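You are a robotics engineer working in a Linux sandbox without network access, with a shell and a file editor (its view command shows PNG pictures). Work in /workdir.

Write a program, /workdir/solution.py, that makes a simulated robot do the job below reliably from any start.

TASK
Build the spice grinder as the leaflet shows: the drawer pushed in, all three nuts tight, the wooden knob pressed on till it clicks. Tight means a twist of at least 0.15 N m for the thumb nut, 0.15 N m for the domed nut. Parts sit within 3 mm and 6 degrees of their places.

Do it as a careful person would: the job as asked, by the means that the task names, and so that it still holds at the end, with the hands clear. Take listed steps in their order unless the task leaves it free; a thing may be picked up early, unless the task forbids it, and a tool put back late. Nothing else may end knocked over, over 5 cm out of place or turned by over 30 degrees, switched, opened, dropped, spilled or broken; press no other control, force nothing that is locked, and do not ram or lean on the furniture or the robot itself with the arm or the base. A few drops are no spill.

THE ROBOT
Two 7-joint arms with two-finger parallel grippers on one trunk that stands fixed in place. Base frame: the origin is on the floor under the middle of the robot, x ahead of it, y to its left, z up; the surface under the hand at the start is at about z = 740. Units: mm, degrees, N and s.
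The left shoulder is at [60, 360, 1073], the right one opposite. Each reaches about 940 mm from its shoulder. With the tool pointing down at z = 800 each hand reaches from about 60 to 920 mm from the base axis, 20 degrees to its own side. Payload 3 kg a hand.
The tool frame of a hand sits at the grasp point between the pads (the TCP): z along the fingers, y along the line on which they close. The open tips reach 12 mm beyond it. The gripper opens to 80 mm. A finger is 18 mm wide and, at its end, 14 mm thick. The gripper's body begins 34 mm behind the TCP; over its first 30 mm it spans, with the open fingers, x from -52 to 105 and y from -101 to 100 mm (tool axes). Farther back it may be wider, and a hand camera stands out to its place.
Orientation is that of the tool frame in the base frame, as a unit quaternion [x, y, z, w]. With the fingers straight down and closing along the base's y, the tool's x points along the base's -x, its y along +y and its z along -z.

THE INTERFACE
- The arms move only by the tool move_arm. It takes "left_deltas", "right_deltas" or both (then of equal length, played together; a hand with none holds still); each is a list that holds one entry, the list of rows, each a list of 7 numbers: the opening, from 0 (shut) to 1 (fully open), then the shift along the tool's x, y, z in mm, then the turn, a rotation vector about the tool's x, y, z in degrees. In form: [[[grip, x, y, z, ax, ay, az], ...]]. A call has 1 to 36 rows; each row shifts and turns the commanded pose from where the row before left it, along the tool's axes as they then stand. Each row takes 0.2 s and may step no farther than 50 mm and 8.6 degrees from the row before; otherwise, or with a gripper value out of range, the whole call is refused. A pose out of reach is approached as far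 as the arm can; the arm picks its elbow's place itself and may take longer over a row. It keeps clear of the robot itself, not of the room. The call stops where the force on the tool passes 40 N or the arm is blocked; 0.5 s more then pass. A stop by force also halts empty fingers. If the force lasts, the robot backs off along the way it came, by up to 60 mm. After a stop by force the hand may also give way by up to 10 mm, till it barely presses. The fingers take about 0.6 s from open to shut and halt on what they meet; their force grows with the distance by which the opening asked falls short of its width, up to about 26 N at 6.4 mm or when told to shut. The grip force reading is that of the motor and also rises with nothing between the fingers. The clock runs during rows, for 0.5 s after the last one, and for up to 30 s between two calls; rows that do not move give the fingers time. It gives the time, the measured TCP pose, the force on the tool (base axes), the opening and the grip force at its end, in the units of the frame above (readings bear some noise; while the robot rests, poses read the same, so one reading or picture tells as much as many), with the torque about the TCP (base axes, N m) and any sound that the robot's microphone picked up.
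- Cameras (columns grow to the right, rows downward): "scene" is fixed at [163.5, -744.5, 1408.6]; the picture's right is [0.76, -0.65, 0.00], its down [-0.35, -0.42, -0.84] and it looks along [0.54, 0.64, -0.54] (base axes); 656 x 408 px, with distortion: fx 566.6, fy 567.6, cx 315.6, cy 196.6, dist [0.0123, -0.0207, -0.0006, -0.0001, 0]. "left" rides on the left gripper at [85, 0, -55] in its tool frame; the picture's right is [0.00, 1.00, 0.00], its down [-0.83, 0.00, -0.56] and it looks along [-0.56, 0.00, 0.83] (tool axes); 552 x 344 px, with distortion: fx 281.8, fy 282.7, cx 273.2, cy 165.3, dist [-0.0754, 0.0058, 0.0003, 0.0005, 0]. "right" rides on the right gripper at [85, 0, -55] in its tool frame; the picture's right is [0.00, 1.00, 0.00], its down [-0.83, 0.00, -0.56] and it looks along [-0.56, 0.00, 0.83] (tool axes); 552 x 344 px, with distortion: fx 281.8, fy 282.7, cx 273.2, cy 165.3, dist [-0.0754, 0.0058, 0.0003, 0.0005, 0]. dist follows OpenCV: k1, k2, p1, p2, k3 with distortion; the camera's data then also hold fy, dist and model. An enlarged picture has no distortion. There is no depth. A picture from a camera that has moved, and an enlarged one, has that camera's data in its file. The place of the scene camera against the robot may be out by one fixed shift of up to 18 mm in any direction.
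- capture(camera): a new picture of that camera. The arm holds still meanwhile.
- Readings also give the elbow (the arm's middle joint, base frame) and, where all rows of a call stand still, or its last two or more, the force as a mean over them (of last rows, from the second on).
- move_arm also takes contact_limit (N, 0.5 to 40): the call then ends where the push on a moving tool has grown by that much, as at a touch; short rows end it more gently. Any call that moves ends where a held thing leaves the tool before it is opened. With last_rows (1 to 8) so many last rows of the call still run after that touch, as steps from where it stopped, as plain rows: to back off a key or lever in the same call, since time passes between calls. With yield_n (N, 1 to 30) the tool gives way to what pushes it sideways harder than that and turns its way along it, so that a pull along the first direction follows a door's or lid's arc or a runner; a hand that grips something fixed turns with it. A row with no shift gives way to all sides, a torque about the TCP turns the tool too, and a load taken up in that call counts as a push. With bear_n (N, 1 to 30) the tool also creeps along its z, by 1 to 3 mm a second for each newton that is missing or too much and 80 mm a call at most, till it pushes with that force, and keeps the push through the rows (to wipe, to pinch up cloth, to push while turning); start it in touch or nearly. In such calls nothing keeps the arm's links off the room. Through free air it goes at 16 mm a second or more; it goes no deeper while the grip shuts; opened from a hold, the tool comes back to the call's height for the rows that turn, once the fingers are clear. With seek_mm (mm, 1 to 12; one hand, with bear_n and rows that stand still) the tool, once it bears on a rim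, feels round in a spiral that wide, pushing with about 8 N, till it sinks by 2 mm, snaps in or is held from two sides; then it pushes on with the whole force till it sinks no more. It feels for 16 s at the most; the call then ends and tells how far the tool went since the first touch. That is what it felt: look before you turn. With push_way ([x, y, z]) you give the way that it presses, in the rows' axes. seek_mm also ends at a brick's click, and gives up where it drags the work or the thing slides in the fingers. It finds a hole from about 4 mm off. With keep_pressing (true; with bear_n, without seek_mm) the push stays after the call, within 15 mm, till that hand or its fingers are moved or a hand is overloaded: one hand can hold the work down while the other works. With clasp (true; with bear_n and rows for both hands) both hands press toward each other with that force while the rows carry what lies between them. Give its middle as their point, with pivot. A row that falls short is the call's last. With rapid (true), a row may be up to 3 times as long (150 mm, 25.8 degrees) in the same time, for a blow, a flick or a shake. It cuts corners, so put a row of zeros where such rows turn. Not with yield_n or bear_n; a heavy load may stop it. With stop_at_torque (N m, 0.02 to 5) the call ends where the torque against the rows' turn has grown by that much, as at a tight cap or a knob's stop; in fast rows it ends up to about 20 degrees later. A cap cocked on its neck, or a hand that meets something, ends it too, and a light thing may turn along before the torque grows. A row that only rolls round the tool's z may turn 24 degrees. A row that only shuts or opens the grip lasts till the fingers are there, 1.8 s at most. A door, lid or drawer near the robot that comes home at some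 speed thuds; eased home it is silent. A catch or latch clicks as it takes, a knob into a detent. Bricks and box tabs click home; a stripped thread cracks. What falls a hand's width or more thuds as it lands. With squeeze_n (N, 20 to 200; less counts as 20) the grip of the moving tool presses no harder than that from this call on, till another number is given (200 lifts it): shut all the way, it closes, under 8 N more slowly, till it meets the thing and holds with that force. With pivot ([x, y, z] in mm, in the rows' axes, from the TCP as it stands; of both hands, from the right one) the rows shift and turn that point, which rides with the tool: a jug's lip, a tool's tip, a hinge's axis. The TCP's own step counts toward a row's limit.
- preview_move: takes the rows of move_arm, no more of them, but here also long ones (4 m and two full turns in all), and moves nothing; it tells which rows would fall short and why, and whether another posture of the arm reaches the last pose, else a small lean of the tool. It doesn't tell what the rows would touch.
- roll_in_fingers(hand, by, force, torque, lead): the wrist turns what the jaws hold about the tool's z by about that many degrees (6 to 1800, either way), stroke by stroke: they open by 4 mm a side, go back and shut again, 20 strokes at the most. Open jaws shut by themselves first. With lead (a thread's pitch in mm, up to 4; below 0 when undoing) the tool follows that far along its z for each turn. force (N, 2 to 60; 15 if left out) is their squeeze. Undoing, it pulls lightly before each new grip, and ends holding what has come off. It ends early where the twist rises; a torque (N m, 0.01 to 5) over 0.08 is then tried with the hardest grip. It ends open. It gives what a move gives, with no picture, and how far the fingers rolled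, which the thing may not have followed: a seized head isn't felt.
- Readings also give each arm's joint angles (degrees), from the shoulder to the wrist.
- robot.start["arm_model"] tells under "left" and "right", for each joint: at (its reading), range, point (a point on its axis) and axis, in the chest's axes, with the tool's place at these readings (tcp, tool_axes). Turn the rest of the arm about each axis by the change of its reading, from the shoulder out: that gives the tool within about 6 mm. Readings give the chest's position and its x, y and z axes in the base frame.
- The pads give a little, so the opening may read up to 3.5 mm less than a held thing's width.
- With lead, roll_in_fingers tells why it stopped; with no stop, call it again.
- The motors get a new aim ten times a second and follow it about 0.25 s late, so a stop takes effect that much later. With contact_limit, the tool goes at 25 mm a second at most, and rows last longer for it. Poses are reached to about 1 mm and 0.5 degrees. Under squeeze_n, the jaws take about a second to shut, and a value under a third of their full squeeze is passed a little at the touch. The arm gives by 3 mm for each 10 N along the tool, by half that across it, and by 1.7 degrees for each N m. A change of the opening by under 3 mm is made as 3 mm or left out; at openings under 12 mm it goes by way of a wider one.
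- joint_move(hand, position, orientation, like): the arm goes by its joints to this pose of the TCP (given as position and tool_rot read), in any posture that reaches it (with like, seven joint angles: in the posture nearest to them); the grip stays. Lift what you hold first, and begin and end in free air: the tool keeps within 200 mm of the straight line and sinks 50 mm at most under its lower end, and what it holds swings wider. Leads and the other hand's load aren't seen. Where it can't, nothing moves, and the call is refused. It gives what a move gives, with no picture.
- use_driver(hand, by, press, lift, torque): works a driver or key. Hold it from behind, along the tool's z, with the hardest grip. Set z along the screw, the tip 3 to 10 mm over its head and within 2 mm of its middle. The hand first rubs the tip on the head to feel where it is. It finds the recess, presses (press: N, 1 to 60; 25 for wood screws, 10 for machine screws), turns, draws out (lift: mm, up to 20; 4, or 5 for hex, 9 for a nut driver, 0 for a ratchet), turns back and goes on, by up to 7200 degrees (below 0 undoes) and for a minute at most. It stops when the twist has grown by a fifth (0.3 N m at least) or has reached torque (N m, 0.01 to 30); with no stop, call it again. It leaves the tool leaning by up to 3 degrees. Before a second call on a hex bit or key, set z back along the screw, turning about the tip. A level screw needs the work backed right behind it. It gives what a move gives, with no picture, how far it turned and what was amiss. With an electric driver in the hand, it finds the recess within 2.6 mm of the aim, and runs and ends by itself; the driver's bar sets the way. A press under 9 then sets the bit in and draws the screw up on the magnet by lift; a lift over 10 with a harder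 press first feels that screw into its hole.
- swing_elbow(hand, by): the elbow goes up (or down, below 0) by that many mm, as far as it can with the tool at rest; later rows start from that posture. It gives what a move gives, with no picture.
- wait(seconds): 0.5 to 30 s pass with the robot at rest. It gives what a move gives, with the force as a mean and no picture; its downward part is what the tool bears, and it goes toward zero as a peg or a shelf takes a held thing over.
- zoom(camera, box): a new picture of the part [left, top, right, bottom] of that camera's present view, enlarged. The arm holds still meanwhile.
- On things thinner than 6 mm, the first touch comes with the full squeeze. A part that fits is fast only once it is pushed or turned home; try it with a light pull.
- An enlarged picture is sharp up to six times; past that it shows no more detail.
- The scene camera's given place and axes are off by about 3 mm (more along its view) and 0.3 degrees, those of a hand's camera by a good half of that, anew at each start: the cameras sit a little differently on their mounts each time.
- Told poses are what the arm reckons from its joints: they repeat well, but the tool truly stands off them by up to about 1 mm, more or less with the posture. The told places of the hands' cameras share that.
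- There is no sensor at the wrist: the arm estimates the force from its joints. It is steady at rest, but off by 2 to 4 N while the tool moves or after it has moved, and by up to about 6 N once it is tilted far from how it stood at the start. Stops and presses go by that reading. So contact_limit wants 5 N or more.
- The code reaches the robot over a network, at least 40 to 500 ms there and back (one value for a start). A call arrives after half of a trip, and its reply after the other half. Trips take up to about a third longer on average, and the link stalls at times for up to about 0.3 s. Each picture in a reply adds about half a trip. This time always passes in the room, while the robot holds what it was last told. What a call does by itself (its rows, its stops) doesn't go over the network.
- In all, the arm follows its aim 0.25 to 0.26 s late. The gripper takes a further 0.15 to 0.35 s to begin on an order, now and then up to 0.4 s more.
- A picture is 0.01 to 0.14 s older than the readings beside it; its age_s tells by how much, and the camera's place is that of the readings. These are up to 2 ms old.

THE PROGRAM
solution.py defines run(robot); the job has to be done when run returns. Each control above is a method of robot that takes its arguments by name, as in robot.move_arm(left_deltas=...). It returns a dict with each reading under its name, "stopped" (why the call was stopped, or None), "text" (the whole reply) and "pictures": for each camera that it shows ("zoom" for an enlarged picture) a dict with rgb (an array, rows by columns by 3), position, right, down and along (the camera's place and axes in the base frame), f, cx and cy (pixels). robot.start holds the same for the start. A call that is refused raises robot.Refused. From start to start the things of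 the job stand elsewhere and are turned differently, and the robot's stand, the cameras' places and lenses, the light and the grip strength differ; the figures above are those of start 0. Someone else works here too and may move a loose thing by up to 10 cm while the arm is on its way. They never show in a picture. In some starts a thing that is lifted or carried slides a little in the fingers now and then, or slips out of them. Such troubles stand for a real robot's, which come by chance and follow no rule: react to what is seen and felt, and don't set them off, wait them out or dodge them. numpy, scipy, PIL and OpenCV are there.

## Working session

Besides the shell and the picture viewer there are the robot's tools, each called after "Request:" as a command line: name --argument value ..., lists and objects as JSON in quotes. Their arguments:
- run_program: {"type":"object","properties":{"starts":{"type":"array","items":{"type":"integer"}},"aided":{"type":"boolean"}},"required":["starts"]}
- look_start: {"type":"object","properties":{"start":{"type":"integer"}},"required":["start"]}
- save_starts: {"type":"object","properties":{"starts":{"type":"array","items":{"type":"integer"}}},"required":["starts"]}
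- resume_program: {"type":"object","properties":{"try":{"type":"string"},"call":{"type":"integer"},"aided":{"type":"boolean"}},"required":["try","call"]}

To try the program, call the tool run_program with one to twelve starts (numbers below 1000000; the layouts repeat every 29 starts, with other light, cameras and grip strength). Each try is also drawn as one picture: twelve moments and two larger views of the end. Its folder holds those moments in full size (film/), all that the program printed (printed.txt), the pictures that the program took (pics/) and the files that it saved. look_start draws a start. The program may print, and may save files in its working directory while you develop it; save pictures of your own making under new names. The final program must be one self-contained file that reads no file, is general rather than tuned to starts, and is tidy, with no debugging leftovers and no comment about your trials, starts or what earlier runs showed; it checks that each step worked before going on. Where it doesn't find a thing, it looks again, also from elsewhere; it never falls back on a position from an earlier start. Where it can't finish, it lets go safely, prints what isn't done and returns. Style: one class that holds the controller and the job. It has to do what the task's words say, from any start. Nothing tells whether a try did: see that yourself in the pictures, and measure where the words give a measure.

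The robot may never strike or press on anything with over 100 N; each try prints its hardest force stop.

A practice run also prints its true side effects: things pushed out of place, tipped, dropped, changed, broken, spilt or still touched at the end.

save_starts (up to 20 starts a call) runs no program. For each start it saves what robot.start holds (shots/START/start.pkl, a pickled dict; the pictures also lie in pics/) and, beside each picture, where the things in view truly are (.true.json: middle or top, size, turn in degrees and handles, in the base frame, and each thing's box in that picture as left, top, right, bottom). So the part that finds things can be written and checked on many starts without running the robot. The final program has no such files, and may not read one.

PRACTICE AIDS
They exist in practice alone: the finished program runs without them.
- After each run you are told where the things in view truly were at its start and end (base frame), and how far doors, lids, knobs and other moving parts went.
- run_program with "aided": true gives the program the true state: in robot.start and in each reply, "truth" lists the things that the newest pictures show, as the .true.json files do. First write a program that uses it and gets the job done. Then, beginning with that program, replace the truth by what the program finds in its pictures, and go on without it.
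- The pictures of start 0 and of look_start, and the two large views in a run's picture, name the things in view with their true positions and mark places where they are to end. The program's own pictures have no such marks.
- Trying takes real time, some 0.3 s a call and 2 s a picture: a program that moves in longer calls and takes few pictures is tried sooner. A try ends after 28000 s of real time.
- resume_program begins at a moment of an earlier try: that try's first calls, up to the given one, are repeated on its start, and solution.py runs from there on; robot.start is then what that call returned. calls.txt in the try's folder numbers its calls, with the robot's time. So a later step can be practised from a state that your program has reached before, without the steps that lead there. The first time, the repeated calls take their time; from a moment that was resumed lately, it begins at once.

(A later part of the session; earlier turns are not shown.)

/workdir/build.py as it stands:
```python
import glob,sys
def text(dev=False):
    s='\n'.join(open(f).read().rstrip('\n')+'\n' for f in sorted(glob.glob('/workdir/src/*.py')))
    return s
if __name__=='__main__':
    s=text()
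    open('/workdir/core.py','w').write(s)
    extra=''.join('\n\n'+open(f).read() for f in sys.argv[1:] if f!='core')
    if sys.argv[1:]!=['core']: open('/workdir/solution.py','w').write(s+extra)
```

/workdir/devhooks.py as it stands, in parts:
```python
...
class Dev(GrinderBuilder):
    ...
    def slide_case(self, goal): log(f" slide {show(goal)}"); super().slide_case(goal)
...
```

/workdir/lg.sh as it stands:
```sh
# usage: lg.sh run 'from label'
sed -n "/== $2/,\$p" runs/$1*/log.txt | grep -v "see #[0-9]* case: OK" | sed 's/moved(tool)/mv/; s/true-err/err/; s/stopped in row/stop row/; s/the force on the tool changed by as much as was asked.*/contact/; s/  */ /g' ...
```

```bash
cd /workdir && sh lg.sh 059_start60 "right shaft" 420; cat src/50_arm.py
```

```text
== right shaft (call 589, 1605 s, real 2)
 see #592 crank: OK q0.42 c0.73 [668.54 44.33 889.38] y-87.98 t2.90 mv [-1.33 -0.01 0.8 ] [ 0.06 -0.09 0.28] err [ 0.09 -0.22 -1.37] yaw -88.0 tilt 3
 sighted crank True [ 2.1 0.55 151.04] y0.26 t2.90
 #596 1619s l {'contact_limit': 10} p[668.5, 44.9, 915.3] F[-0.4, -1.6, 1.3] gap 36.8 
 #601 1627s l {'contact_limit': 6} p[667.7, 54.6, 916.1] F[0.2, -4.6, 0.2] gap 37.4 stop row 8 (left hand): contact
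 see #605 crank: OK q0.60 c0.75 [667.37 44.58 890.65] y-89.29 t1.99 mv [ 2. 0.74 -1.02] [ 1.01 -0.62 1.35] err [-1.23 -1.8 -1.28] yaw -90.0 tilt 0
 sighted crank True [ 1.39 -1.46 152.05] y-1.07 t2.03
== swing back (call 605, 1632 s, real 17)
 see #608 crank: OK q0.64 c0.68 [668.52 43.84 889.57] y-90.87 t0.53 mv [-0.66 1.76 1.39] [ 0.67 -1.39 0.94] err [-1.14 -2.27 -1.34] yaw -90.0 tilt 0
 sighted crank True [ 2.05 0.29 150.66] y-2.00 t0.50
 #610 1644s l {'contact_limit': 10} p[669.2, 44.0, 915.2] F[-0.9, -2.3, 1.9] gap 36.8 
 see #620 crank: OK q0.64 c0.68 [668.3 43.85 890.07] y-88.79 t0.65 mv [-0.07 -0.25 -0.22] [-0.05 0.09 0.08] err [-0.78 -2.28 -0.93] yaw -88.0 tilt 0
 sighted crank True [ 2.11 0.11 150.88] y-0.08 t0.60
 see #623 crank: OK q0.64 c0.76 [667.94 44.57 890.2 ] y-88.44 t0.82 mv [ 0.34 -0.34 -0.44] [-0.14 0.11 -0.09] err [-0.89 -1.58 -0.92] yaw -88.0 tilt 0
 sighted crank True [ 1.98 -0.35 151.32] y0.01 t0.78
== end (call 624, 1667 s, real 34)
AUDIT drawe [-0.8, 0.3, -1.0] t0 y0; ring [1.0, -0.0, -0.5] t0; shaft [1.0, -0.0, -0.5] t0; hoppe [-0.0, -1.0, 0.0] t0; bridg [0.0, 0.0, 0.0] t0; colla [1.0, -0.0, -0.5] t0; crank [0.0, -0.5, 0.5] t0 y0; thumb [-0.0, 0.1, 0.0] t0; thumb [0.0, -0.1, 0.0] t0; domed [2.0, -0.1, -0.5] t0; knob [0.0, -1.1, 1.5] t0

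# ---------------------------------------------------------------- reach and paths

# The arm avoids swinging its elbow, which is the third joint's work.
EASE = np.array([1, 1, 0.25, 1, 1, 1, 1])


def arm_model(start, hand):
    """The joints of an arm, in the base frame."""
    told, chest = start["arm_model"][hand], shift(*start["chest position"])
    chest[:3, :3] = np.transpose(start["chest axes"])
    tool = shift(*told["tcp"])
    tool[:3, :3] = np.transpose(told["tool_axes"])
    return dict(at=np.array(told["at"], float), range=np.array(told["range"], float),
                point=carry(chest, told["point"]), axis=np.array(told["axis"]) @ chest[:3, :3].T,
                tool=chest @ tool)


def arm_posture(arm, joints):
    """Tool rotations and positions, and the joints' points and axes, for rows of angles."""
    rotation, offset = np.tile(np.eye(3), (len(joints), 1, 1)), np.zeros((len(joints), 3))
    points, axes = [], []
    for point, axis, change in zip(arm["point"], arm["axis"], (joints - arm["at"]).T):
        points.append(rotation @ point + offset)
        axes.append(rotation @ axis)
        rotation = rotation @ Rotation.from_rotvec(np.outer(change, axis), degrees=True).as_matrix()
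        offset = points[-1] - rotation @ point
    position = rotation @ arm["tool"][:3, 3] + offset
    return rotation @ arm["tool"][:3, :3], position, np.array(points), np.array(axes)


def forearm_clearance(arm, joints, points):
    """For rows of joint angles, how far the forearm keeps from the points and the table."""
    _, _, places, axes = arm_posture(arm, joints)
    elbow, wrist = places[3], places[4]
    balls = np.array([wrist + share * (elbow - wrist) + side * 65 * axes[5]
                      for share in (0, 0.15, 0.3, 0.5, 0.7) for side in (-1, 0, 1)])
    gaps = cKDTree(points[points[:, 2] > TABLE_Z + 30]).query(balls, distance_upper_bound=100)[0]
    return np.minimum(gaps, balls[..., 2] - TABLE_Z).min(axis=0) - 62


def solve_arm(arm, poses):
    """Joint angles for tool poses with the elbow up, and the room left to the joints' ends."""
    poses = np.array(poses)
    joints, busy = np.tile(arm["at"], (len(poses), 1)), np.arange(len(poses))
    low, high = arm["range"].T.copy()
    low[3], low[4], high[4] = 36.0, -135.0, 135.0
    for count in range(30):
        rotation, position, points, axes = arm_posture(arm, joints[busy])
        jacobian = np.dstack([np.cross(axes, position - points) / 300, axes]).transpose(1, 2, 0)
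        twist = Rotation.from_matrix(poses[busy, :3, :3] @ rotation.transpose(0, 2, 1)).as_rotvec()
        if count < 2:
            joints[:, 6] += np.degrees(np.sum(twist * jacobian[:, 3:, 6], axis=1))
            continue
        error = np.hstack([(poses[busy, :3, 3] - position) / 300, twist])
        off = norm(error, axis=1) > 0.004
        busy, error, jacobian = busy[off], error[off], jacobian[off] * EASE
        if not len(busy):
            break
        normal = jacobian.transpose(0, 2, 1) @ jacobian + 0.003 * np.eye(7)
        step = np.degrees(np.linalg.solve(normal, jacobian.transpose(0, 2, 1) @ error[..., None]))
        joints[busy] += EASE * step[..., 0] / np.maximum(1, np.abs(step).max(axis=1) / 20)
        joints[:, :6] = np.clip(joints[:, :6], low[:6], high[:6])
    middle = (low[6] + high[6]) / 2
    joints[:, 6] = middle + wrap(joints[:, 6] - middle)
    room = np.minimum(joints - low, high - joints).min(axis=1)
    room[busy] = -1.0
    return joints, room


def wrist_sense(arm):
    """Whether the last joint's reading rises (1) or falls (-1) as the tool turns about its z."""
    return np.sign(arm["axis"][6] @ arm["tool"][:3, 2])


def heading_of(pose):
    return yaw_of(pose @ DOWN)


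def heading_and_lean(pose):
    heading = heading_of(pose)
    return heading, rotation_of(inv(turn(z=heading) @ DOWN) @ pose)


def between(start, end, step=45.0, long_way=False, via=()):
    """Poses from after start to end: straight on, turning about the vertical and leaning."""
    (heading, lean), (last_heading, last_lean) = heading_and_lean(start), heading_and_lean(end)
    swing = wrap(last_heading - heading)
    swing -= 360 * np.sign(swing) * long_way
    corners = np.array([start[:3, 3], *via, end[:3, 3]])
    gone = np.r_[0, np.cumsum(norm(np.diff(corners, axis=0), axis=1) + 1e-6)]
    count = int(max(gone[-1] / step, (abs(swing) + norm(last_lean - lean)) / 8)) + 1
    shares = np.arange(1, count + 1) / count
    poses = np.tile(np.eye(4), (count, 1, 1))
    poses[:, :3, 3] = np.transpose([np.interp(shares * gone[-1], gone, axis) for axis in corners.T])
    poses[:, :3, :3] = (Rotation.from_rotvec(np.outer(heading + shares * swing, UP), degrees=True)
                        * Rotation.from_matrix(DOWN[:3, :3])
                        * Rotation.from_rotvec(lean + np.outer(shares, last_lean - lean), degrees=True)
                        ).as_matrix()
    return list(poses)


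def at_height(pose, height):
    return raised(pose, height - pose[2, 3])


def map_cells(points):
    cells = np.rint((points[..., :2] - GRID[0, 0]) / CELL).astype(int)
    return tuple(np.moveaxis(np.clip(cells, 0, np.array(GRID.shape[:2]) - 1), -1, 0))


def height_map(points, margin):
    """For each grid cell, the height that clears the table and all points by a margin."""
    heights = np.full(GRID.shape[:2], TABLE_Z + 5, np.float32)
    np.maximum.at(heights, map_cells(points), points[:, 2])
    size = 2 * round((margin + 5) / CELL) + 1
    return cv2.dilate(heights, cv2.getStructuringElement(cv2.MORPH_ELLIPSE, (size, size))) + margin


def clear_heights(heights, shape, poses):
    """For each tool pose, the height at which the points of a shape pass over a map."""
    poses = np.array(poses)
    points = shape @ poses[:, :3, :3].transpose(0, 2, 1) + poses[:, None, :3, 3] * (1, 1, 0)
    return (heights[map_cells(points)] - points[..., 2]).max(axis=1)


def table_path(start, end, step, angle):
    """Poses on the table from after start to end."""
    way, swing = end[:2, 3] - start[:2, 3], wrap(yaw_of(end) - yaw_of(start))
    count = int(max(norm(way) / step, abs(swing) / angle)) + 1
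    return [shift(*f * way) @ levelled(start) @ turn(z=f * swing) for f in np.arange(1, count + 1) / count]


def swept(solids, distance):
    """The room that a hand's solids take up as it comes in along the tool."""
    return [dict(solid, low=solid["low"] - distance * UP) for solid in solids]


def within(points, corners, margin):
    """The points that lie in the box round some corners."""
    for axis, low, high in zip((2, 1, 0), corners.min(axis=0)[::-1], corners.max(axis=0)[::-1]):
        points = points[(points[:, axis] > low - margin) & (points[:, axis] < high + margin)]
    return points


def clearances(solids, poses, points, enough=16.0):
    """For each tool pose, the least distance between points and solids that ride with it."""
    corners, frames = corners_of(solids), [inv(solid["frame"]) for solid in solids]
    boxes = [carry(pose, corners) for pose in poses]
    points, least = within(points, np.vstack(boxes), enough), np.full(len(poses), enough)
    for k, (pose, box) in enumerate(zip(poses, boxes)):
        near = within(carry(inv(pose), within(points, box, enough)), corners, enough)
        for solid, frame in zip(solids, frames) if len(near) else ():
            least[k] = min(least[k], distance_to(solid, carry(frame, near)).min())
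    return least


def lowest(solids, poses):
    """For each pose, the height over the table of the lowest corner of solids."""
    rows = np.array(poses)[:, 2]
    return (rows[:, :3] @ corners_of(solids).T).min(axis=1) + rows[:, 3] - TABLE_Z
```

```bash
cd /workdir && python build.py devhooks.py && rm -rf src_v5 && cp -r src src_v5
```

```text
(no output)
```

Request:
run_program --starts '[59,62,66,67,68,69,70,71,72,73,74,75]' --aided true

```text
start 59: the program ran to its end; ended at 1603 s after 645 calls; force stops 0; side effects: none; picture: runs/060_start59/film.png
truly, at the start (base frame, mm): spice grinder case middle [707.0, 22.0, 813.0], turned -96.0 degrees; grinder drawer middle [673.0, 173.0, 762.0], turned -89.0 degrees; grinding ring middle [474.0, 1.0, 751.0], turned 90.0 degrees; cone shaft middle [758.0, 293.0, 791.0], turned -108.0 degrees; copper hopper middle [505.0, 264.0, 761.0], turned 15.0 degrees; iron bridge middle [729.0, -165.0, 754.0], turned -102.0 degrees; white bushing middle [835.0, 12.0, 747.0], turned -68.0 degrees; notched collar middle [745.0, -362.0, 744.0], turned 55.0 degrees; red crank middle [596.0, -285.0, 752.0], turned 74.0 degrees; thumb nut middle [529.0, -313.0, 747.0], turned 17.0 degrees; thumb nut middle [579.0, -118.0, 747.0], turned 94.0 degrees; domed nut middle [546.0, 50.0, 749.0], turned 24.0 degrees; wooden knob middle [504.0, -146.0, 754.0], turned -142.0 degrees; grinder parts rest middle [702.0, -159.0, 745.0], turned -102.0 degrees
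truly, at the end (base frame, mm): spice grinder case middle [583.0, 20.0, 813.0], turned -106.0 degrees; grinder drawer middle [562.0, 26.0, 776.0], turned -106.0 degrees; grinding ring middle [583.0, 22.0, 821.0], turned 119.0 degrees; cone shaft middle [583.0, 20.0, 862.0], turned 65.0 degrees; copper hopper middle [583.0, 21.0, 843.0], turned 30.0 degrees; iron bridge middle [583.0, 21.0, 868.0], turned -106.0 degrees; notched collar middle [583.0, 20.0, 885.0], turned 60.0 degrees; red crank middle [571.0, -23.0, 902.0], turned -106.0 degrees; thumb nut middle [567.0, -38.0, 879.0], turned 116.0 degrees; thumb nut middle [599.0, 78.0, 879.0], turned -28.0 degrees; domed nut middle [582.0, 18.0, 909.0], turned 73.0 degrees; wooden knob middle [558.0, -67.0, 915.0], turned -84.0 degrees

start 62: the program ran to its end; ended at 1387 s after 613 calls; force stops 0; side effects: none; picture: runs/060_start62/film.png
truly, at the start (base frame, mm): spice grinder case middle [828.0, 62.0, 813.0], turned -23.0 degrees; grinder drawer middle [602.0, 101.0, 762.0], turned -106.0 degrees; grinding ring middle [766.0, -79.0, 751.0], turned 175.0 degrees; cone shaft middle [783.0, 221.0, 791.0], turned -101.0 degrees; copper hopper middle [660.0, 252.0, 761.0], turned -158.0 degrees; iron bridge middle [733.0, -284.0, 754.0], turned -110.0 degrees; white bushing middle [445.0, 95.0, 747.0], turned 152.0 degrees; notched collar middle [560.0, -285.0, 744.0], turned -103.0 degrees; red crank middle [621.0, -462.0, 752.0], turned 129.0 degrees; thumb nut middle [514.0, -140.0, 747.0], turned 179.0 degrees; thumb nut middle [732.0, -174.0, 747.0], turned 62.0 degrees; domed nut middle [563.0, -48.0, 749.0], turned -19.0 degrees; wooden knob middle [447.0, -191.0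, 754.0], turned -63.0 degrees; grinder parts rest middle [707.0, -275.0, 745.0], turned -110.0 degrees; leaflet middle [917.0, -376.0, 873.0], turned -95.0 degrees
truly, at the end (base frame, mm): spice grinder case middle [687.0, 61.0, 813.0], turned -85.0 degrees; grinder drawer middle [665.0, 59.0, 776.0], turned -85.0 degrees; grinding ring middle [687.0, 61.0, 821.0], turned 137.0 degrees; cone shaft middle [688.0, 60.0, 861.0], turned -96.0 degrees; copper hopper middle [687.0, 61.0, 843.0], turned 176.0 degrees; iron bridge middle [687.0, 61.0, 868.0], turned -86.0 degrees; white bushing middle [687.0, 60.0, 873.0], turned 79.0 degrees; notched collar middle [687.0, 60.0, 885.0], turned -104.0 degrees; red crank middle [690.0, 17.0, 903.0], turned -87.0 degrees; thumb nut middle [682.0, 121.0, 879.0], turned 27.0 degrees; thumb nut middle [692.0, 1.0, 879.0], turned 62.0 degrees; domed nut middle [688.0, 60.0, 909.0], turned -31.0 degrees; wooden knob middle [693.0, -28.0, 918.0], turned -83.0 degrees
case: the drawer slipped out of the fingers
knob: the knob slipped out of the fingers

start 66: the program ran to its end; ended at 1310 s after 593 calls; force stops 0; side effects: none; picture: runs/060_start66/film.png
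truly, at the start (base frame, mm): spice grinder case middle [755.0, 59.0, 813.0], turned -1.0 degrees; grinder drawer middle [560.0, 97.0, 762.0], turned 123.0 degrees; grinding ring middle [881.0, 346.0, 751.0], turned -97.0 degrees; cone shaft middle [719.0, 261.0, 791.0], turned -112.0 degrees; copper hopper middle [573.0, 299.0, 761.0], turned 141.0 degrees; iron bridge middle [772.0, -235.0, 754.0], turned -107.0 degrees; white bushing middle [710.0, -72.0, 747.0], turned -55.0 degrees; notched collar middle [508.0, -149.0, 744.0], turned -40.0 degrees; red crank middle [432.0, -196.0, 752.0], turned -99.0 degrees; thumb nut middle [791.0, -84.0, 747.0], turned -144.0 degrees; thumb nut middle [598.0, -85.0, 747.0], turned -130.0 degrees; domed nut middle [893.0, -108.0, 749.0], turned -51.0 degrees; wooden knob middle [643.0, -218.0, 754.0], turned 114.0 degrees; grinder parts rest middle [745.0, -227.0, 745.0], turned -107.0 degrees
truly, at the end (base frame, mm): spice grinder case middle [624.0, 39.0, 813.0], turned -95.0 degrees; grinder drawer middle [602.0, 41.0, 776.0], turned -95.0 degrees; grinding ring middle [623.0, 38.0, 821.0], turned -46.0 degrees; cone shaft middle [623.0, 38.0, 861.0], turned -105.0 degrees; copper hopper middle [624.0, 39.0, 843.0], turned 165.0 degrees; iron bridge middle [624.0, 39.0, 868.0], turned -95.0 degrees; notched collar middle [623.0, 38.0, 886.0], turned -53.0 degrees; red crank middle [618.0, -5.0, 903.0], turned -96.0 degrees; thumb nut middle [629.0, 99.0, 879.0], turned 169.0 degrees; thumb nut middle [618.0, -21.0, 879.0], turned -49.0 degrees; domed nut middle [623.0, 38.0, 909.0], turned 37.0 degrees; wooden knob middle [613.0, -50.0, 918.0], turned -8.0 degrees

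start 67: the program ran to its end; ended at 1359 s after 590 calls; force stops 0; side effects: none; picture: runs/060_start67/film.png
truly, at the start (base frame, mm): spice grinder case middle [888.0, 46.0, 813.0], turned 59.0 degrees; grinder drawer middle [694.0, 4.0, 762.0], turned -4.0 degrees; grinding ring middle [452.0, -6.0, 751.0], turned -169.0 degrees; cone shaft middle [738.0, 270.0, 791.0], turned -72.0 degrees; iron bridge middle [749.0, -258.0, 754.0], turned -83.0 degrees; white bushing middle [816.0, -286.0, 747.0], turned 31.0 degrees; notched collar middle [672.0, -137.0, 744.0], turned -76.0 degrees; red crank middle [768.0, -128.0, 752.0], turned 35.0 degrees; thumb nut middle [652.0, -391.0, 747.0], turned 119.0 degrees; thumb nut middle [610.0, -112.0, 747.0], turned 163.0 degrees; domed nut middle [850.0, -201.0, 749.0], turned -9.0 degrees; wooden knob middle [474.0, -307.0, 754.0], turned -170.0 degrees; grinder parts rest middle [721.0, -261.0, 745.0], turned -83.0 degrees
truly, at the end (base frame, mm): spice grinder case middle [620.0, 40.0, 813.0], turned -45.0 degrees; grinder drawer middle [604.0, 24.0, 776.0], turned -45.0 degrees; grinding ring middle [620.0, 40.0, 821.0], turned -170.0 degrees; cone shaft middle [620.0, 39.0, 861.0], turned 126.0 degrees; copper hopper middle [618.0, 40.0, 843.0], turned 41.0 degrees; iron bridge middle [620.0, 39.0, 868.0], turned -45.0 degrees; notched collar middle [620.0, 39.0, 885.0], turned -66.0 degrees; red crank middle [650.0, 9.0, 903.0], turned -45.0 degrees; thumb nut middle [662.0, -3.0, 879.0], turned 67.0 degrees; thumb nut middle [577.0, 82.0, 879.0], turned 40.0 degrees; domed nut middle [620.0, 39.0, 909.0], turned 90.0 degrees; wooden knob middle [682.0, -23.0, 918.0],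 turned -3.0 degrees

start 68: the program ran to its end; ended at 1501 s after 598 calls; force stops 0; side effects: none; picture: runs/060_start68/film.png
truly, at the start (base frame, mm): spice grinder case middle [661.0, -20.0, 813.0], turned 76.0 degrees; grinder drawer middle [512.0, 222.0, 762.0], turned 19.0 degrees; grinding ring middle [794.0, -32.0, 751.0], turned -107.0 degrees; cone shaft middle [694.0, 117.0, 791.0], turned -75.0 degrees; copper hopper middle [681.0, 301.0, 761.0], turned 91.0 degrees; iron bridge middle [736.0, -300.0, 754.0], turned -90.0 degrees; white bushing middle [674.0, -219.0, 747.0], turned -160.0 degrees; notched collar middle [578.0, -158.0, 744.0], turned -107.0 degrees; red crank middle [548.0, -239.0, 752.0], turned 0.0 degrees; thumb nut middle [517.0, 78.0, 747.0], turned -150.0 degrees; thumb nut middle [676.0, -146.0, 747.0], turned 56.0 degrees; domed nut middle [819.0, -242.0, 749.0], turned 24.0 degrees; wooden knob middle [612.0, -300.0, 754.0], turned 149.0 degrees; grinder parts rest middle [708.0, -300.0, 745.0], turned -90.0 degrees
truly, at the end (base frame, mm): spice grinder case middle [620.0, 1.0, 813.0], turned -37.0 degrees; grinder drawer middle [607.0, -16.0, 776.0], turned -37.0 degrees; grinding ring middle [621.0, 1.0, 821.0], turned -128.0 degrees; cone shaft middle [621.0, 1.0, 861.0], turned 135.0 degrees; copper hopper middle [620.0, 1.0, 843.0], turned 83.0 degrees; iron bridge middle [620.0, 1.0, 868.0], turned 143.0 degrees; white bushing middle [621.0, 1.0, 873.0], turned -142.0 degrees; notched collar middle [621.0, 1.0, 885.0], turned -112.0 degrees; red crank middle [656.0, -25.0, 903.0], turned -36.0 degrees; thumb nut middle [572.0, 37.0, 879.0], turned 86.0 degrees; thumb nut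 middle [668.0, -35.0, 879.0], turned 62.0 degrees; domed nut middle [621.0, 0.0, 909.0], turned 143.0 degrees; wooden knob middle [692.0, -52.0, 918.0], turned 107.0 degrees

start 69: the program ran to its end; ended at 1645 s after 731 calls; force stops 0; side effects: none; picture: runs/060_start69/film.png
truly, at the start (base frame, mm): spice grinder case middle [805.0, 92.0, 813.0], turned -116.0 degrees; grinder drawer middle [627.0, 282.0, 762.0], turned -124.0 degrees; grinding ring middle [839.0, 391.0, 751.0], turned 144.0 degrees; cone shaft middle [841.0, 294.0, 791.0], turned -82.0 degrees; copper hopper middle [633.0, 440.0, 761.0], turned -174.0 degrees; iron bridge middle [846.0, -194.0, 754.0], turned -86.0 degrees; white bushing middle [670.0, 40.0, 747.0], turned 47.0 degrees; notched collar middle [529.0, -130.0, 744.0], turned 117.0 degrees; red crank middle [694.0, -132.0, 752.0], turned 113.0 degrees; thumb nut middle [660.0, -293.0, 747.0], turned -58.0 degrees; thumb nut middle [627.0, 121.0, 747.0], turned 143.0 degrees; domed nut middle [555.0, -67.0, 749.0], turned 46.0 degrees; wooden knob middle [405.0, -192.0, 754.0], turned -116.0 degrees; grinder parts rest middle [818.0, -195.0, 745.0], turned -86.0 degrees
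truly, at the end (base frame, mm): spice grinder case middle [643.0, 42.0, 813.0], turned -133.0 degrees; grinder drawer middle [627.0, 56.0, 776.0], turned -133.0 degrees; grinding ring middle [643.0, 42.0, 821.0], turned 179.0 degrees; cone shaft middle [644.0, 41.0, 861.0], turned 99.0 degrees; copper hopper middle [643.0, 42.0, 843.0], turned -172.0 degrees; iron bridge middle [643.0, 42.0, 868.0], turned 46.0 degrees; white bushing middle [644.0, 41.0, 873.0], turned -148.0 degrees; notched collar middle [644.0, 41.0, 885.0], turned 131.0 degrees; red crank middle [658.0, 0.0, 902.0], turned -72.0 degrees; thumb nut middle [684.0, 85.0, 879.0], turned -137.0 degrees; thumb nut middle [602.0, -2.0, 879.0], turned -154.0 degrees; domed nut middle [645.0, 41.0, 909.0], turned -162.0 degrees; wooden knob middle [674.0, -67.0, 759.0], turned 90.0 degrees; grinder parts rest middle [818.0, -195.0, 745.0], turned -86.0 degrees; leaflet middle [1010.0, -261.0, 873.0], turned -83.0 degrees
case: the first thumb nut slipped out of the fingers
drawer: the drawer is not where it was
knob: the knob is not seated
knob: the knob is out of reach
knob: the knob is out of reach
knob: the knob is out of reach
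knob: the knob is out of reach
knob: the knob is out of reach
knob: the knob is out of reach
knob: the knob is out of reach

start 70: the program ran to its end; ended at 1079 s after 474 calls; force stops 0; side effects: none; picture: runs/060_start70/film.png
truly, at the start (base frame, mm): spice grinder case middle [531.0, 252.0, 813.0], turned 107.0 degrees; grinder drawer middle [529.0, 40.0, 762.0], turned 83.0 degrees; grinding ring middle [884.0, 271.0, 751.0], turned 74.0 degrees; cone shaft middle [662.0, 291.0, 791.0], turned -120.0 degrees; copper hopper middle [731.0, 425.0, 761.0], turned 87.0 degrees; iron bridge middle [747.0, -207.0, 754.0], turned -95.0 degrees; white bushing middle [556.0, -212.0, 747.0], turned 145.0 degrees; notched collar middle [776.0, -55.0, 744.0], turned -95.0 degrees; red crank middle [651.0, -268.0, 752.0], turned -85.0 degrees; thumb nut middle [549.0, -126.0, 747.0], turned 33.0 degrees; thumb nut middle [811.0, -186.0, 747.0], turned -127.0 degrees; domed nut middle [457.0, -209.0, 749.0], turned -44.0 degrees; wooden knob middle [550.0, -66.0, 754.0], turned -29.0 degrees; grinder parts rest middle [719.0, -205.0, 745.0], turned -95.0 degrees; leaflet middle [954.0, -195.0, 873.0], turned -91.0 degrees
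truly, at the end (base frame, mm): spice grinder case middle [620.0, 40.0, 813.0], turned -140.0 degrees; grinder drawer middle [606.0, 57.0, 776.0], turned -140.0 degrees; grinding ring middle [620.0, 39.0, 821.0], turned 70.0 degrees; cone shaft middle [620.0, 39.0, 861.0], turned -126.0 degrees; copper hopper middle [620.0, 40.0, 843.0], turned 81.0 degrees; iron bridge middle [620.0, 40.0, 868.0], turned -140.0 degrees; white bushing middle [619.0, 39.0, 874.0], turned -175.0 degrees; notched collar middle [789.0, 24.0, 744.0], turned -94.0 degrees; red crank middle [651.0, -268.0, 752.0], turned -85.0 degrees; thumb nut middle [666.0, 78.0, 879.0], turned -60.0 degrees; thumb nut middle [574.0, 1.0, 879.0], turned 5.0 degrees; domed nut middle [457.0, -209.0, 749.0], turned -44.0 degrees; wooden knob middle [550.0, -66.0, 754.0], turned -29.0 degrees; grinder parts rest middle [719.0, -205.0, 745.0], turned -95.0 degrees; leaflet middle [954.0, -195.0, 873.0], turned -91.0 degrees
collar: the collar is not where it was
collar: the collar is out of reach
collar: the collar is out of reach
collar: the collar is out of reach
collar: the collar is out of reach
collar: the collar is out of reach
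collar: the collar is out of reach
collar: the collar is out of reach

start 71: the program ran to its end; ended at 1531 s after 548 calls; force stops 0; side effects: none; picture: runs/060_start71/film.png
truly, at the start (base frame, mm): spice grinder case middle [616.0, -75.0, 813.0], turned 169.0 degrees; grinder drawer middle [516.0, 100.0, 762.0], turned 90.0 degrees; grinding ring middle [877.0, -95.0, 751.0], turned 125.0 degrees; cone shaft middle [746.0, 124.0, 791.0], turned -64.0 degrees; copper hopper middle [587.0, 280.0, 761.0], turned -129.0 degrees; iron bridge middle [663.0, -273.0, 754.0], turned -70.0 degrees; white bushing middle [436.0, -241.0, 747.0], turned -129.0 degrees; notched collar middle [455.0, -82.0, 744.0], turned -65.0 degrees; red crank middle [682.0, -463.0, 752.0], turned 77.0 degrees; thumb nut middle [763.0, -101.0, 747.0], turned 150.0 degrees; thumb nut middle [452.0, -442.0, 747.0], turned -172.0 degrees; domed nut middle [482.0, -148.0, 749.0], turned -130.0 degrees; wooden knob middle [743.0, -196.0, 754.0], turned 25.0 degrees; grinder parts rest middle [637.0, -282.0, 745.0], turned -70.0 degrees
truly, at the end (base frame, mm): spice grinder case middle [639.0, -24.0, 813.0], turned -156.0 degrees; grinder drawer middle [631.0, -4.0, 776.0], turned -156.0 degrees; grinding ring middle [639.0, -24.0, 821.0], turned -109.0 degrees; cone shaft middle [639.0, -24.0, 861.0], turned 17.0 degrees; copper hopper middle [639.0, -24.0, 843.0], turned -136.0 degrees; iron bridge middle [640.0, -24.0, 868.0], turned 24.0 degrees; white bushing middle [639.0, -24.0, 874.0], turned -111.0 degrees; notched collar middle [639.0, -24.0, 886.0], turned -72.0 degrees; red crank middle [600.0, -43.0, 903.0], turned -154.0 degrees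; thumb nut middle [585.0, -49.0, 879.0], turned 135.0 degrees; thumb nut middle [694.0, 0.0, 879.0], turned 72.0 degrees; domed nut middle [639.0, -24.0, 909.0], turned -20.0 degrees; wooden knob middle [559.0, -62.0, 918.0], turned -92.0 degrees

start 72: the program ran to its end; ended at 1382 s after 614 calls; force stops 0; side effects: none; picture: runs/060_start72/film.png
truly, at the start (base frame, mm): spice grinder case middle [752.0, 54.0, 813.0], turned 100.0 degrees; grinder drawer middle [468.0, 102.0, 762.0], turned 90.0 degrees; grinding ring middle [817.0, 211.0, 751.0], turned 161.0 degrees; cone shaft middle [713.0, 338.0, 791.0], turned -103.0 degrees; copper hopper middle [529.0, 266.0, 761.0], turned 36.0 degrees; iron bridge middle [804.0, -164.0, 754.0], turned -107.0 degrees; white bushing middle [810.0, 280.0, 747.0], turned 114.0 degrees; notched collar middle [544.0, -318.0, 744.0], turned 140.0 degrees; red crank middle [606.0, -140.0, 752.0], turned 5.0 degrees; thumb nut middle [606.0, 152.0, 747.0], turned -24.0 degrees; thumb nut middle [584.0, 25.0, 747.0], turned -113.0 degrees; domed nut middle [563.0, -58.0, 749.0], turned -141.0 degrees; wooden knob middle [594.0, -217.0, 754.0], turned 74.0 degrees
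truly, at the end (base frame, mm): spice grinder case middle [680.0, 19.0, 813.0], turned -122.0 degrees; grinder drawer middle [662.0, 31.0, 776.0], turned -122.0 degrees; grinding ring middle [680.0, 19.0, 821.0], turned 178.0 degrees; cone shaft middle [680.0, 19.0, 861.0], turned 47.0 degrees; copper hopper middle [680.0, 19.0, 843.0], turned 34.0 degrees; iron bridge middle [680.0, 20.0, 868.0], turned -122.0 degrees; notched collar middle [680.0, 19.0, 885.0], turned 162.0 degrees; red crank middle [656.0, -17.0, 903.0], turned -124.0 degrees; thumb nut middle [649.0, -32.0, 879.0], turned 46.0 degrees; thumb nut middle [712.0, 70.0, 879.0], turned -175.0 degrees; domed nut middle [680.0, 19.0, 909.0], turned -34.0 degrees; wooden knob middle [631.0, -55.0, 918.0], turned -57.0 degrees
first thumb nut: the first thumb nut is not where it was

start 73: the program ran to its end; ended at 528 s after 311 calls; force stops 0; side effects: none; picture: runs/060_start73/film.png
truly, at the start (base frame, mm): spice grinder case middle [739.0, 100.0, 813.0], turned 91.0 degrees; grinder drawer middle [546.0, 163.0, 762.0], turned 72.0 degrees; grinding ring middle [893.0, 277.0, 751.0], turned -164.0 degrees; cone shaft middle [804.0, 346.0, 791.0], turned -80.0 degrees; copper hopper middle [661.0, 339.0, 761.0], turned 52.0 degrees; iron bridge middle [842.0, -104.0, 754.0], turned -89.0 degrees; white bushing middle [827.0, -225.0, 747.0], turned -36.0 degrees; notched collar middle [548.0, -142.0, 744.0], turned 83.0 degrees; red crank middle [855.0, 142.0, 752.0], turned 101.0 degrees; thumb nut middle [501.0, 32.0, 747.0], turned 76.0 degrees; thumb nut middle [722.0, -73.0, 747.0], turned 134.0 degrees; domed nut middle [621.0, -38.0, 749.0], turned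 -111.0 degrees; wooden knob middle [659.0, -211.0, 754.0], turned 25.0 degrees
truly, at the end (base frame, mm): spice grinder case middle [701.0, 76.0, 813.0], turned -151.0 degrees; grinder drawer middle [691.0, 95.0, 776.0], turned -151.0 degrees; grinding ring middle [701.0, 76.0, 821.0], turned 179.0 degrees; cone shaft middle [700.0, 77.0, 861.0], turned -82.0 degrees; copper hopper middle [701.0, 76.0, 843.0], turned 49.0 degrees; iron bridge middle [742.0, -341.0, 750.0], turned 180.0 degrees; white bushing middle [831.0, -340.0, 747.0], turned 164.0 degrees; notched collar middle [548.0, -142.0, 744.0], turned 83.0 degrees; red crank middle [855.0, 142.0, 752.0], turned 101.0 degrees; thumb nut middle [501.0, 32.0, 747.0], turned 76.0 degrees; domed nut middle [621.0, -38.0, 749.0], turned -111.0 degrees; wooden knob middle [659.0, -211.0, 754.0], turned 25.0 degrees; grinder parts rest middle [785.0, -268.0, 745.0], turned 150.0 degrees
bridge: the bushing has been moved
bridge: the bridge cannot be taken
bridge: the bridge cannot be taken
bridge: the bridge cannot be taken
bridge: the bridge cannot be taken
bridge: the bridge cannot be taken
bridge: the bridge cannot be taken
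bridge: the bridge cannot be taken

start 74: the program ran to its end; ended at 1366 s after 641 calls; force stops 0; side effects: none; picture: runs/060_start74/film.png
truly, at the start (base frame, mm): spice grinder case middle [694.0, 53.0, 813.0], turned 56.0 degrees; grinder drawer middle [604.0, 292.0, 762.0], turned 66.0 degrees; grinding ring middle [857.0, 186.0, 751.0], turned 86.0 degrees; cone shaft middle [723.0, 199.0, 791.0], turned -55.0 degrees; copper hopper middle [615.0, 429.0, 761.0], turned -172.0 degrees; iron bridge middle [808.0, -180.0, 754.0], turned -90.0 degrees; white bushing middle [511.0, 43.0, 747.0], turned 135.0 degrees; notched collar middle [613.0, -289.0, 744.0], turned -127.0 degrees; red crank middle [854.0, -30.0, 752.0], turned 96.0 degrees; thumb nut middle [753.0, -75.0, 747.0], turned 79.0 degrees; thumb nut middle [578.0, -193.0, 747.0], turned -97.0 degrees; domed nut middle [483.0, -42.0, 749.0], turned 109.0 degrees; wooden knob middle [625.0, -94.0, 754.0], turned -137.0 degrees; grinder parts rest middle [780.0, -180.0, 745.0], turned -90.0 degrees
truly, at the end (base frame, mm): spice grinder case middle [641.0, 76.0, 813.0], turned -164.0 degrees; grinder drawer middle [635.0, 97.0, 776.0], turned -164.0 degrees; grinding ring middle [641.0, 76.0, 821.0], turned 179.0 degrees; cone shaft middle [640.0, 76.0, 861.0], turned -83.0 degrees; copper hopper middle [641.0, 76.0, 843.0], turned -172.0 degrees; iron bridge middle [641.0, 76.0, 868.0], turned -165.0 degrees; notched collar middle [640.0, 76.0, 885.0], turned -113.0 degrees; red crank middle [598.0, 64.0, 903.0], turned -164.0 degrees; thumb nut middle [583.0, 60.0, 879.0], turned 128.0 degrees; thumb nut middle [699.0, 92.0, 879.0], turned 160.0 degrees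; domed nut middle [640.0, 76.0, 909.0], turned 16.0 degrees; wooden knob middle [555.0, 51.0, 917.0], turned -37.0 degrees

start 75: the program ran to its end; ended at 1528 s after 645 calls; force stops 0; side effects: none; picture: runs/060_start75/film.png
truly, at the start (base frame, mm): spice grinder case middle [742.0, 48.0, 813.0], turned -90.0 degrees; grinder drawer middle [550.0, 204.0, 762.0], turned 113.0 degrees; grinding ring middle [830.0, 215.0, 751.0], turned -24.0 degrees; cone shaft middle [823.0, 334.0, 791.0], turned -71.0 degrees; copper hopper middle [509.0, 405.0, 761.0], turned 86.0 degrees; iron bridge middle [785.0, -155.0, 754.0], turned -106.0 degrees; white bushing middle [551.0, 90.0, 747.0], turned 146.0 degrees; notched collar middle [622.0, -6.0, 744.0], turned 26.0 degrees; red crank middle [880.0, 74.0, 752.0], turned -53.0 degrees; thumb nut middle [681.0, -332.0, 747.0], turned 31.0 degrees; thumb nut middle [444.0, -154.0, 747.0], turned 178.0 degrees; domed nut middle [803.0, -331.0, 749.0], turned 149.0 degrees; wooden knob middle [502.0, -63.0, 754.0], turned -173.0 degrees
truly, at the end (base frame, mm): spice grinder case middle [701.0, 21.0, 813.0], turned -150.0 degrees; grinder drawer middle [690.0, 40.0, 776.0], turned -150.0 degrees; grinding ring middle [701.0, 21.0, 821.0], turned -10.0 degrees; cone shaft middle [700.0, 20.0, 862.0], turned -69.0 degrees; copper hopper middle [701.0, 21.0, 843.0], turned 86.0 degrees; iron bridge middle [701.0, 21.0, 868.0], turned -150.0 degrees; white bushing middle [700.0, 21.0, 873.0], turned 165.0 degrees; notched collar middle [700.0, 20.0, 885.0], turned 9.0 degrees; red crank middle [662.0, -1.0, 902.0], turned -150.0 degrees; thumb nut middle [752.0, 51.0, 879.0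], turned -79.0 degrees; thumb nut middle [649.0, -10.0, 879.0], turned -149.0 degrees; domed nut middle [699.0, 20.0, 909.0], turned -17.0 degrees; wooden knob middle [623.0, -24.0, 916.0], turned -78.0 degrees
```

```bash
cd /workdir; sed -n '/== case/,/== drawer/p' runs/060_start73/log.txt | grep -v "see #[0-9]* case: OK" | sed 's/moved(tool)/mv/; s/true-err/err/; s/  */ /g' | cut -c1-250 | grep -A9 "pick bridge"; echo ...; sh lg.sh 060_start73 "bridge" 330 | head -24; grep survey runs/060_start73/log.txt | head -1
```

```text
...
== bridge (call 180, 290 s, real 393)
 pick bridge right at [ 840. -160. 764.] heading 91 lean [12. 0. 0.]
 see #185 bridge: OK q0.72 c0.54 [ 841.86 -104.51 750.34] y90.80 t0.06 mv [ 0.91 0.04 -0.43] [ 0.02 0.03 -0.11] err [-0.14 -0.51 0.2 ] yaw -89.0 tilt 0
 #190 309s r {'contact_limit': 10} p[840.2, -161.6, 764.3] F[-1.8, 0.8, 1.2] gap 44.2 
 gap 28.8
 put down [ 740. -340. 740.] y0.00 t0.00
 see #196 bridge: OK q0.67 c0.44 [ 740.29 -339.15 754.04] y0.53 t3.70 mv [-0. 0.38 3.42] [-0.48 3.31 -0.19] err [-0.46 -0.19 0.9 ] yaw -179.0 tilt 5
 #198 320s r {'contact_limit': 6} p[684.0, -340.5, 755.9] F[0.2, 0.8, 3.7] gap 27.8 
 pick bridge right at [ 712. -341. 754.] heading -0 lean [-0. -0. -0.]
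!! bridge: the bushing has been moved
== RECOVER (call 202, 325 s, real 411)
 see #219 bushing: OK q0.90 c0.82 [ 831.04 -339.63 740.61] y0.09 t0.30 mv [-0.24 0.06 -0.62] [-0.07 -0.3 -0. ] err [0.01 0.4 1.11] yaw 164.0 tilt 0
 survey {'leafle': (1000.0, -156.0, -91), 'case': (702.0, 76.0, -152), 'bridge': (741.0, -342.0, 0), 'rest': (784.0, -268.0, 150), 'crank': (864.0, 99.0, 101), 'knob': (674.0, -203.0, -155), 'collar': (547.0, -142.0, 0), 'bushin': (831.0, -339.0, 0), 'first ': (500.0, 33.0, 0), 'second': (721.0, -73.0, 0), 'domed ': (620.0, -38.
== RECOVERED (call 221, 361 s, real 442)
!! bridge: the bridge cannot be taken
== RECOVER (call 221, 361 s, real 445)
 survey {'leafle': (1002.0, -154.0, -90), 'case': (701.0, 77.0, -151), 'bridge': (741.0, -342.0, 0), 'rest': (784.0, -269.0, 150), 'crank': (864.0, 100.0, 101), 'knob': (674.0, -204.0, -155), 'collar': (547.0, -142.0, 0), 'bushin': (830.0, -340.0, 0), 'first ': (501.0, 33.0, 0), 'second': (721.0, -73.0, 0), 'domed ': (620.0, -38
== RECOVERED (call 235, 387 s, real 469)
!! bridge: the bridge cannot be taken
== RECOVER (call 235, 387 s, real 472)
 survey {'leafle': (1002.0, -154.0, -91), 'case': (701.0, 77.0, -151), 'bridge': (741.0, -342.0, 0), 'rest': (784.0, -269.0, 149), 'crank': (864.0, 100.0, 101), 'knob': (674.0, -203.0, -154), 'collar': (547.0, -142.0, 0), 'bushin': (829.0, -340.0, 0), 'first ': (500.0, 33.0, 0), 'second': (721.0, -73.0, 0), 'domed ': (620.0, -37
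== RECOVERED (call 250, 412 s, real 490)
!! bridge: the bridge cannot be taken
== RECOVER (call 250, 412 s, real 493)
 survey {'leafle': (995.0, -156.0, -91), 'case': (740.0, 101.0, 91), 'drawer': (545.0, 164.0, 71), 'hopper': (661.0, 339.0, 0), 'bridge': (842.0, -104.0, 91), 'rest': (814.0, -104.0, 91), 'crank': (863.0, 100.0, 101), 'ring': (893.0, 277.0, 0), 'knob': (674.0, -204.0, -155), 'collar': (547.0, -142.0, 0), 'bushin': (827.0, -224.0, 0), 'first ': (501.0, 33.0, 0), 'second': (722.0, -73.0, 0), 'domed ': (620.0, -38.0, 0), 'shaft': (804.0, 346.0, 0)}
```

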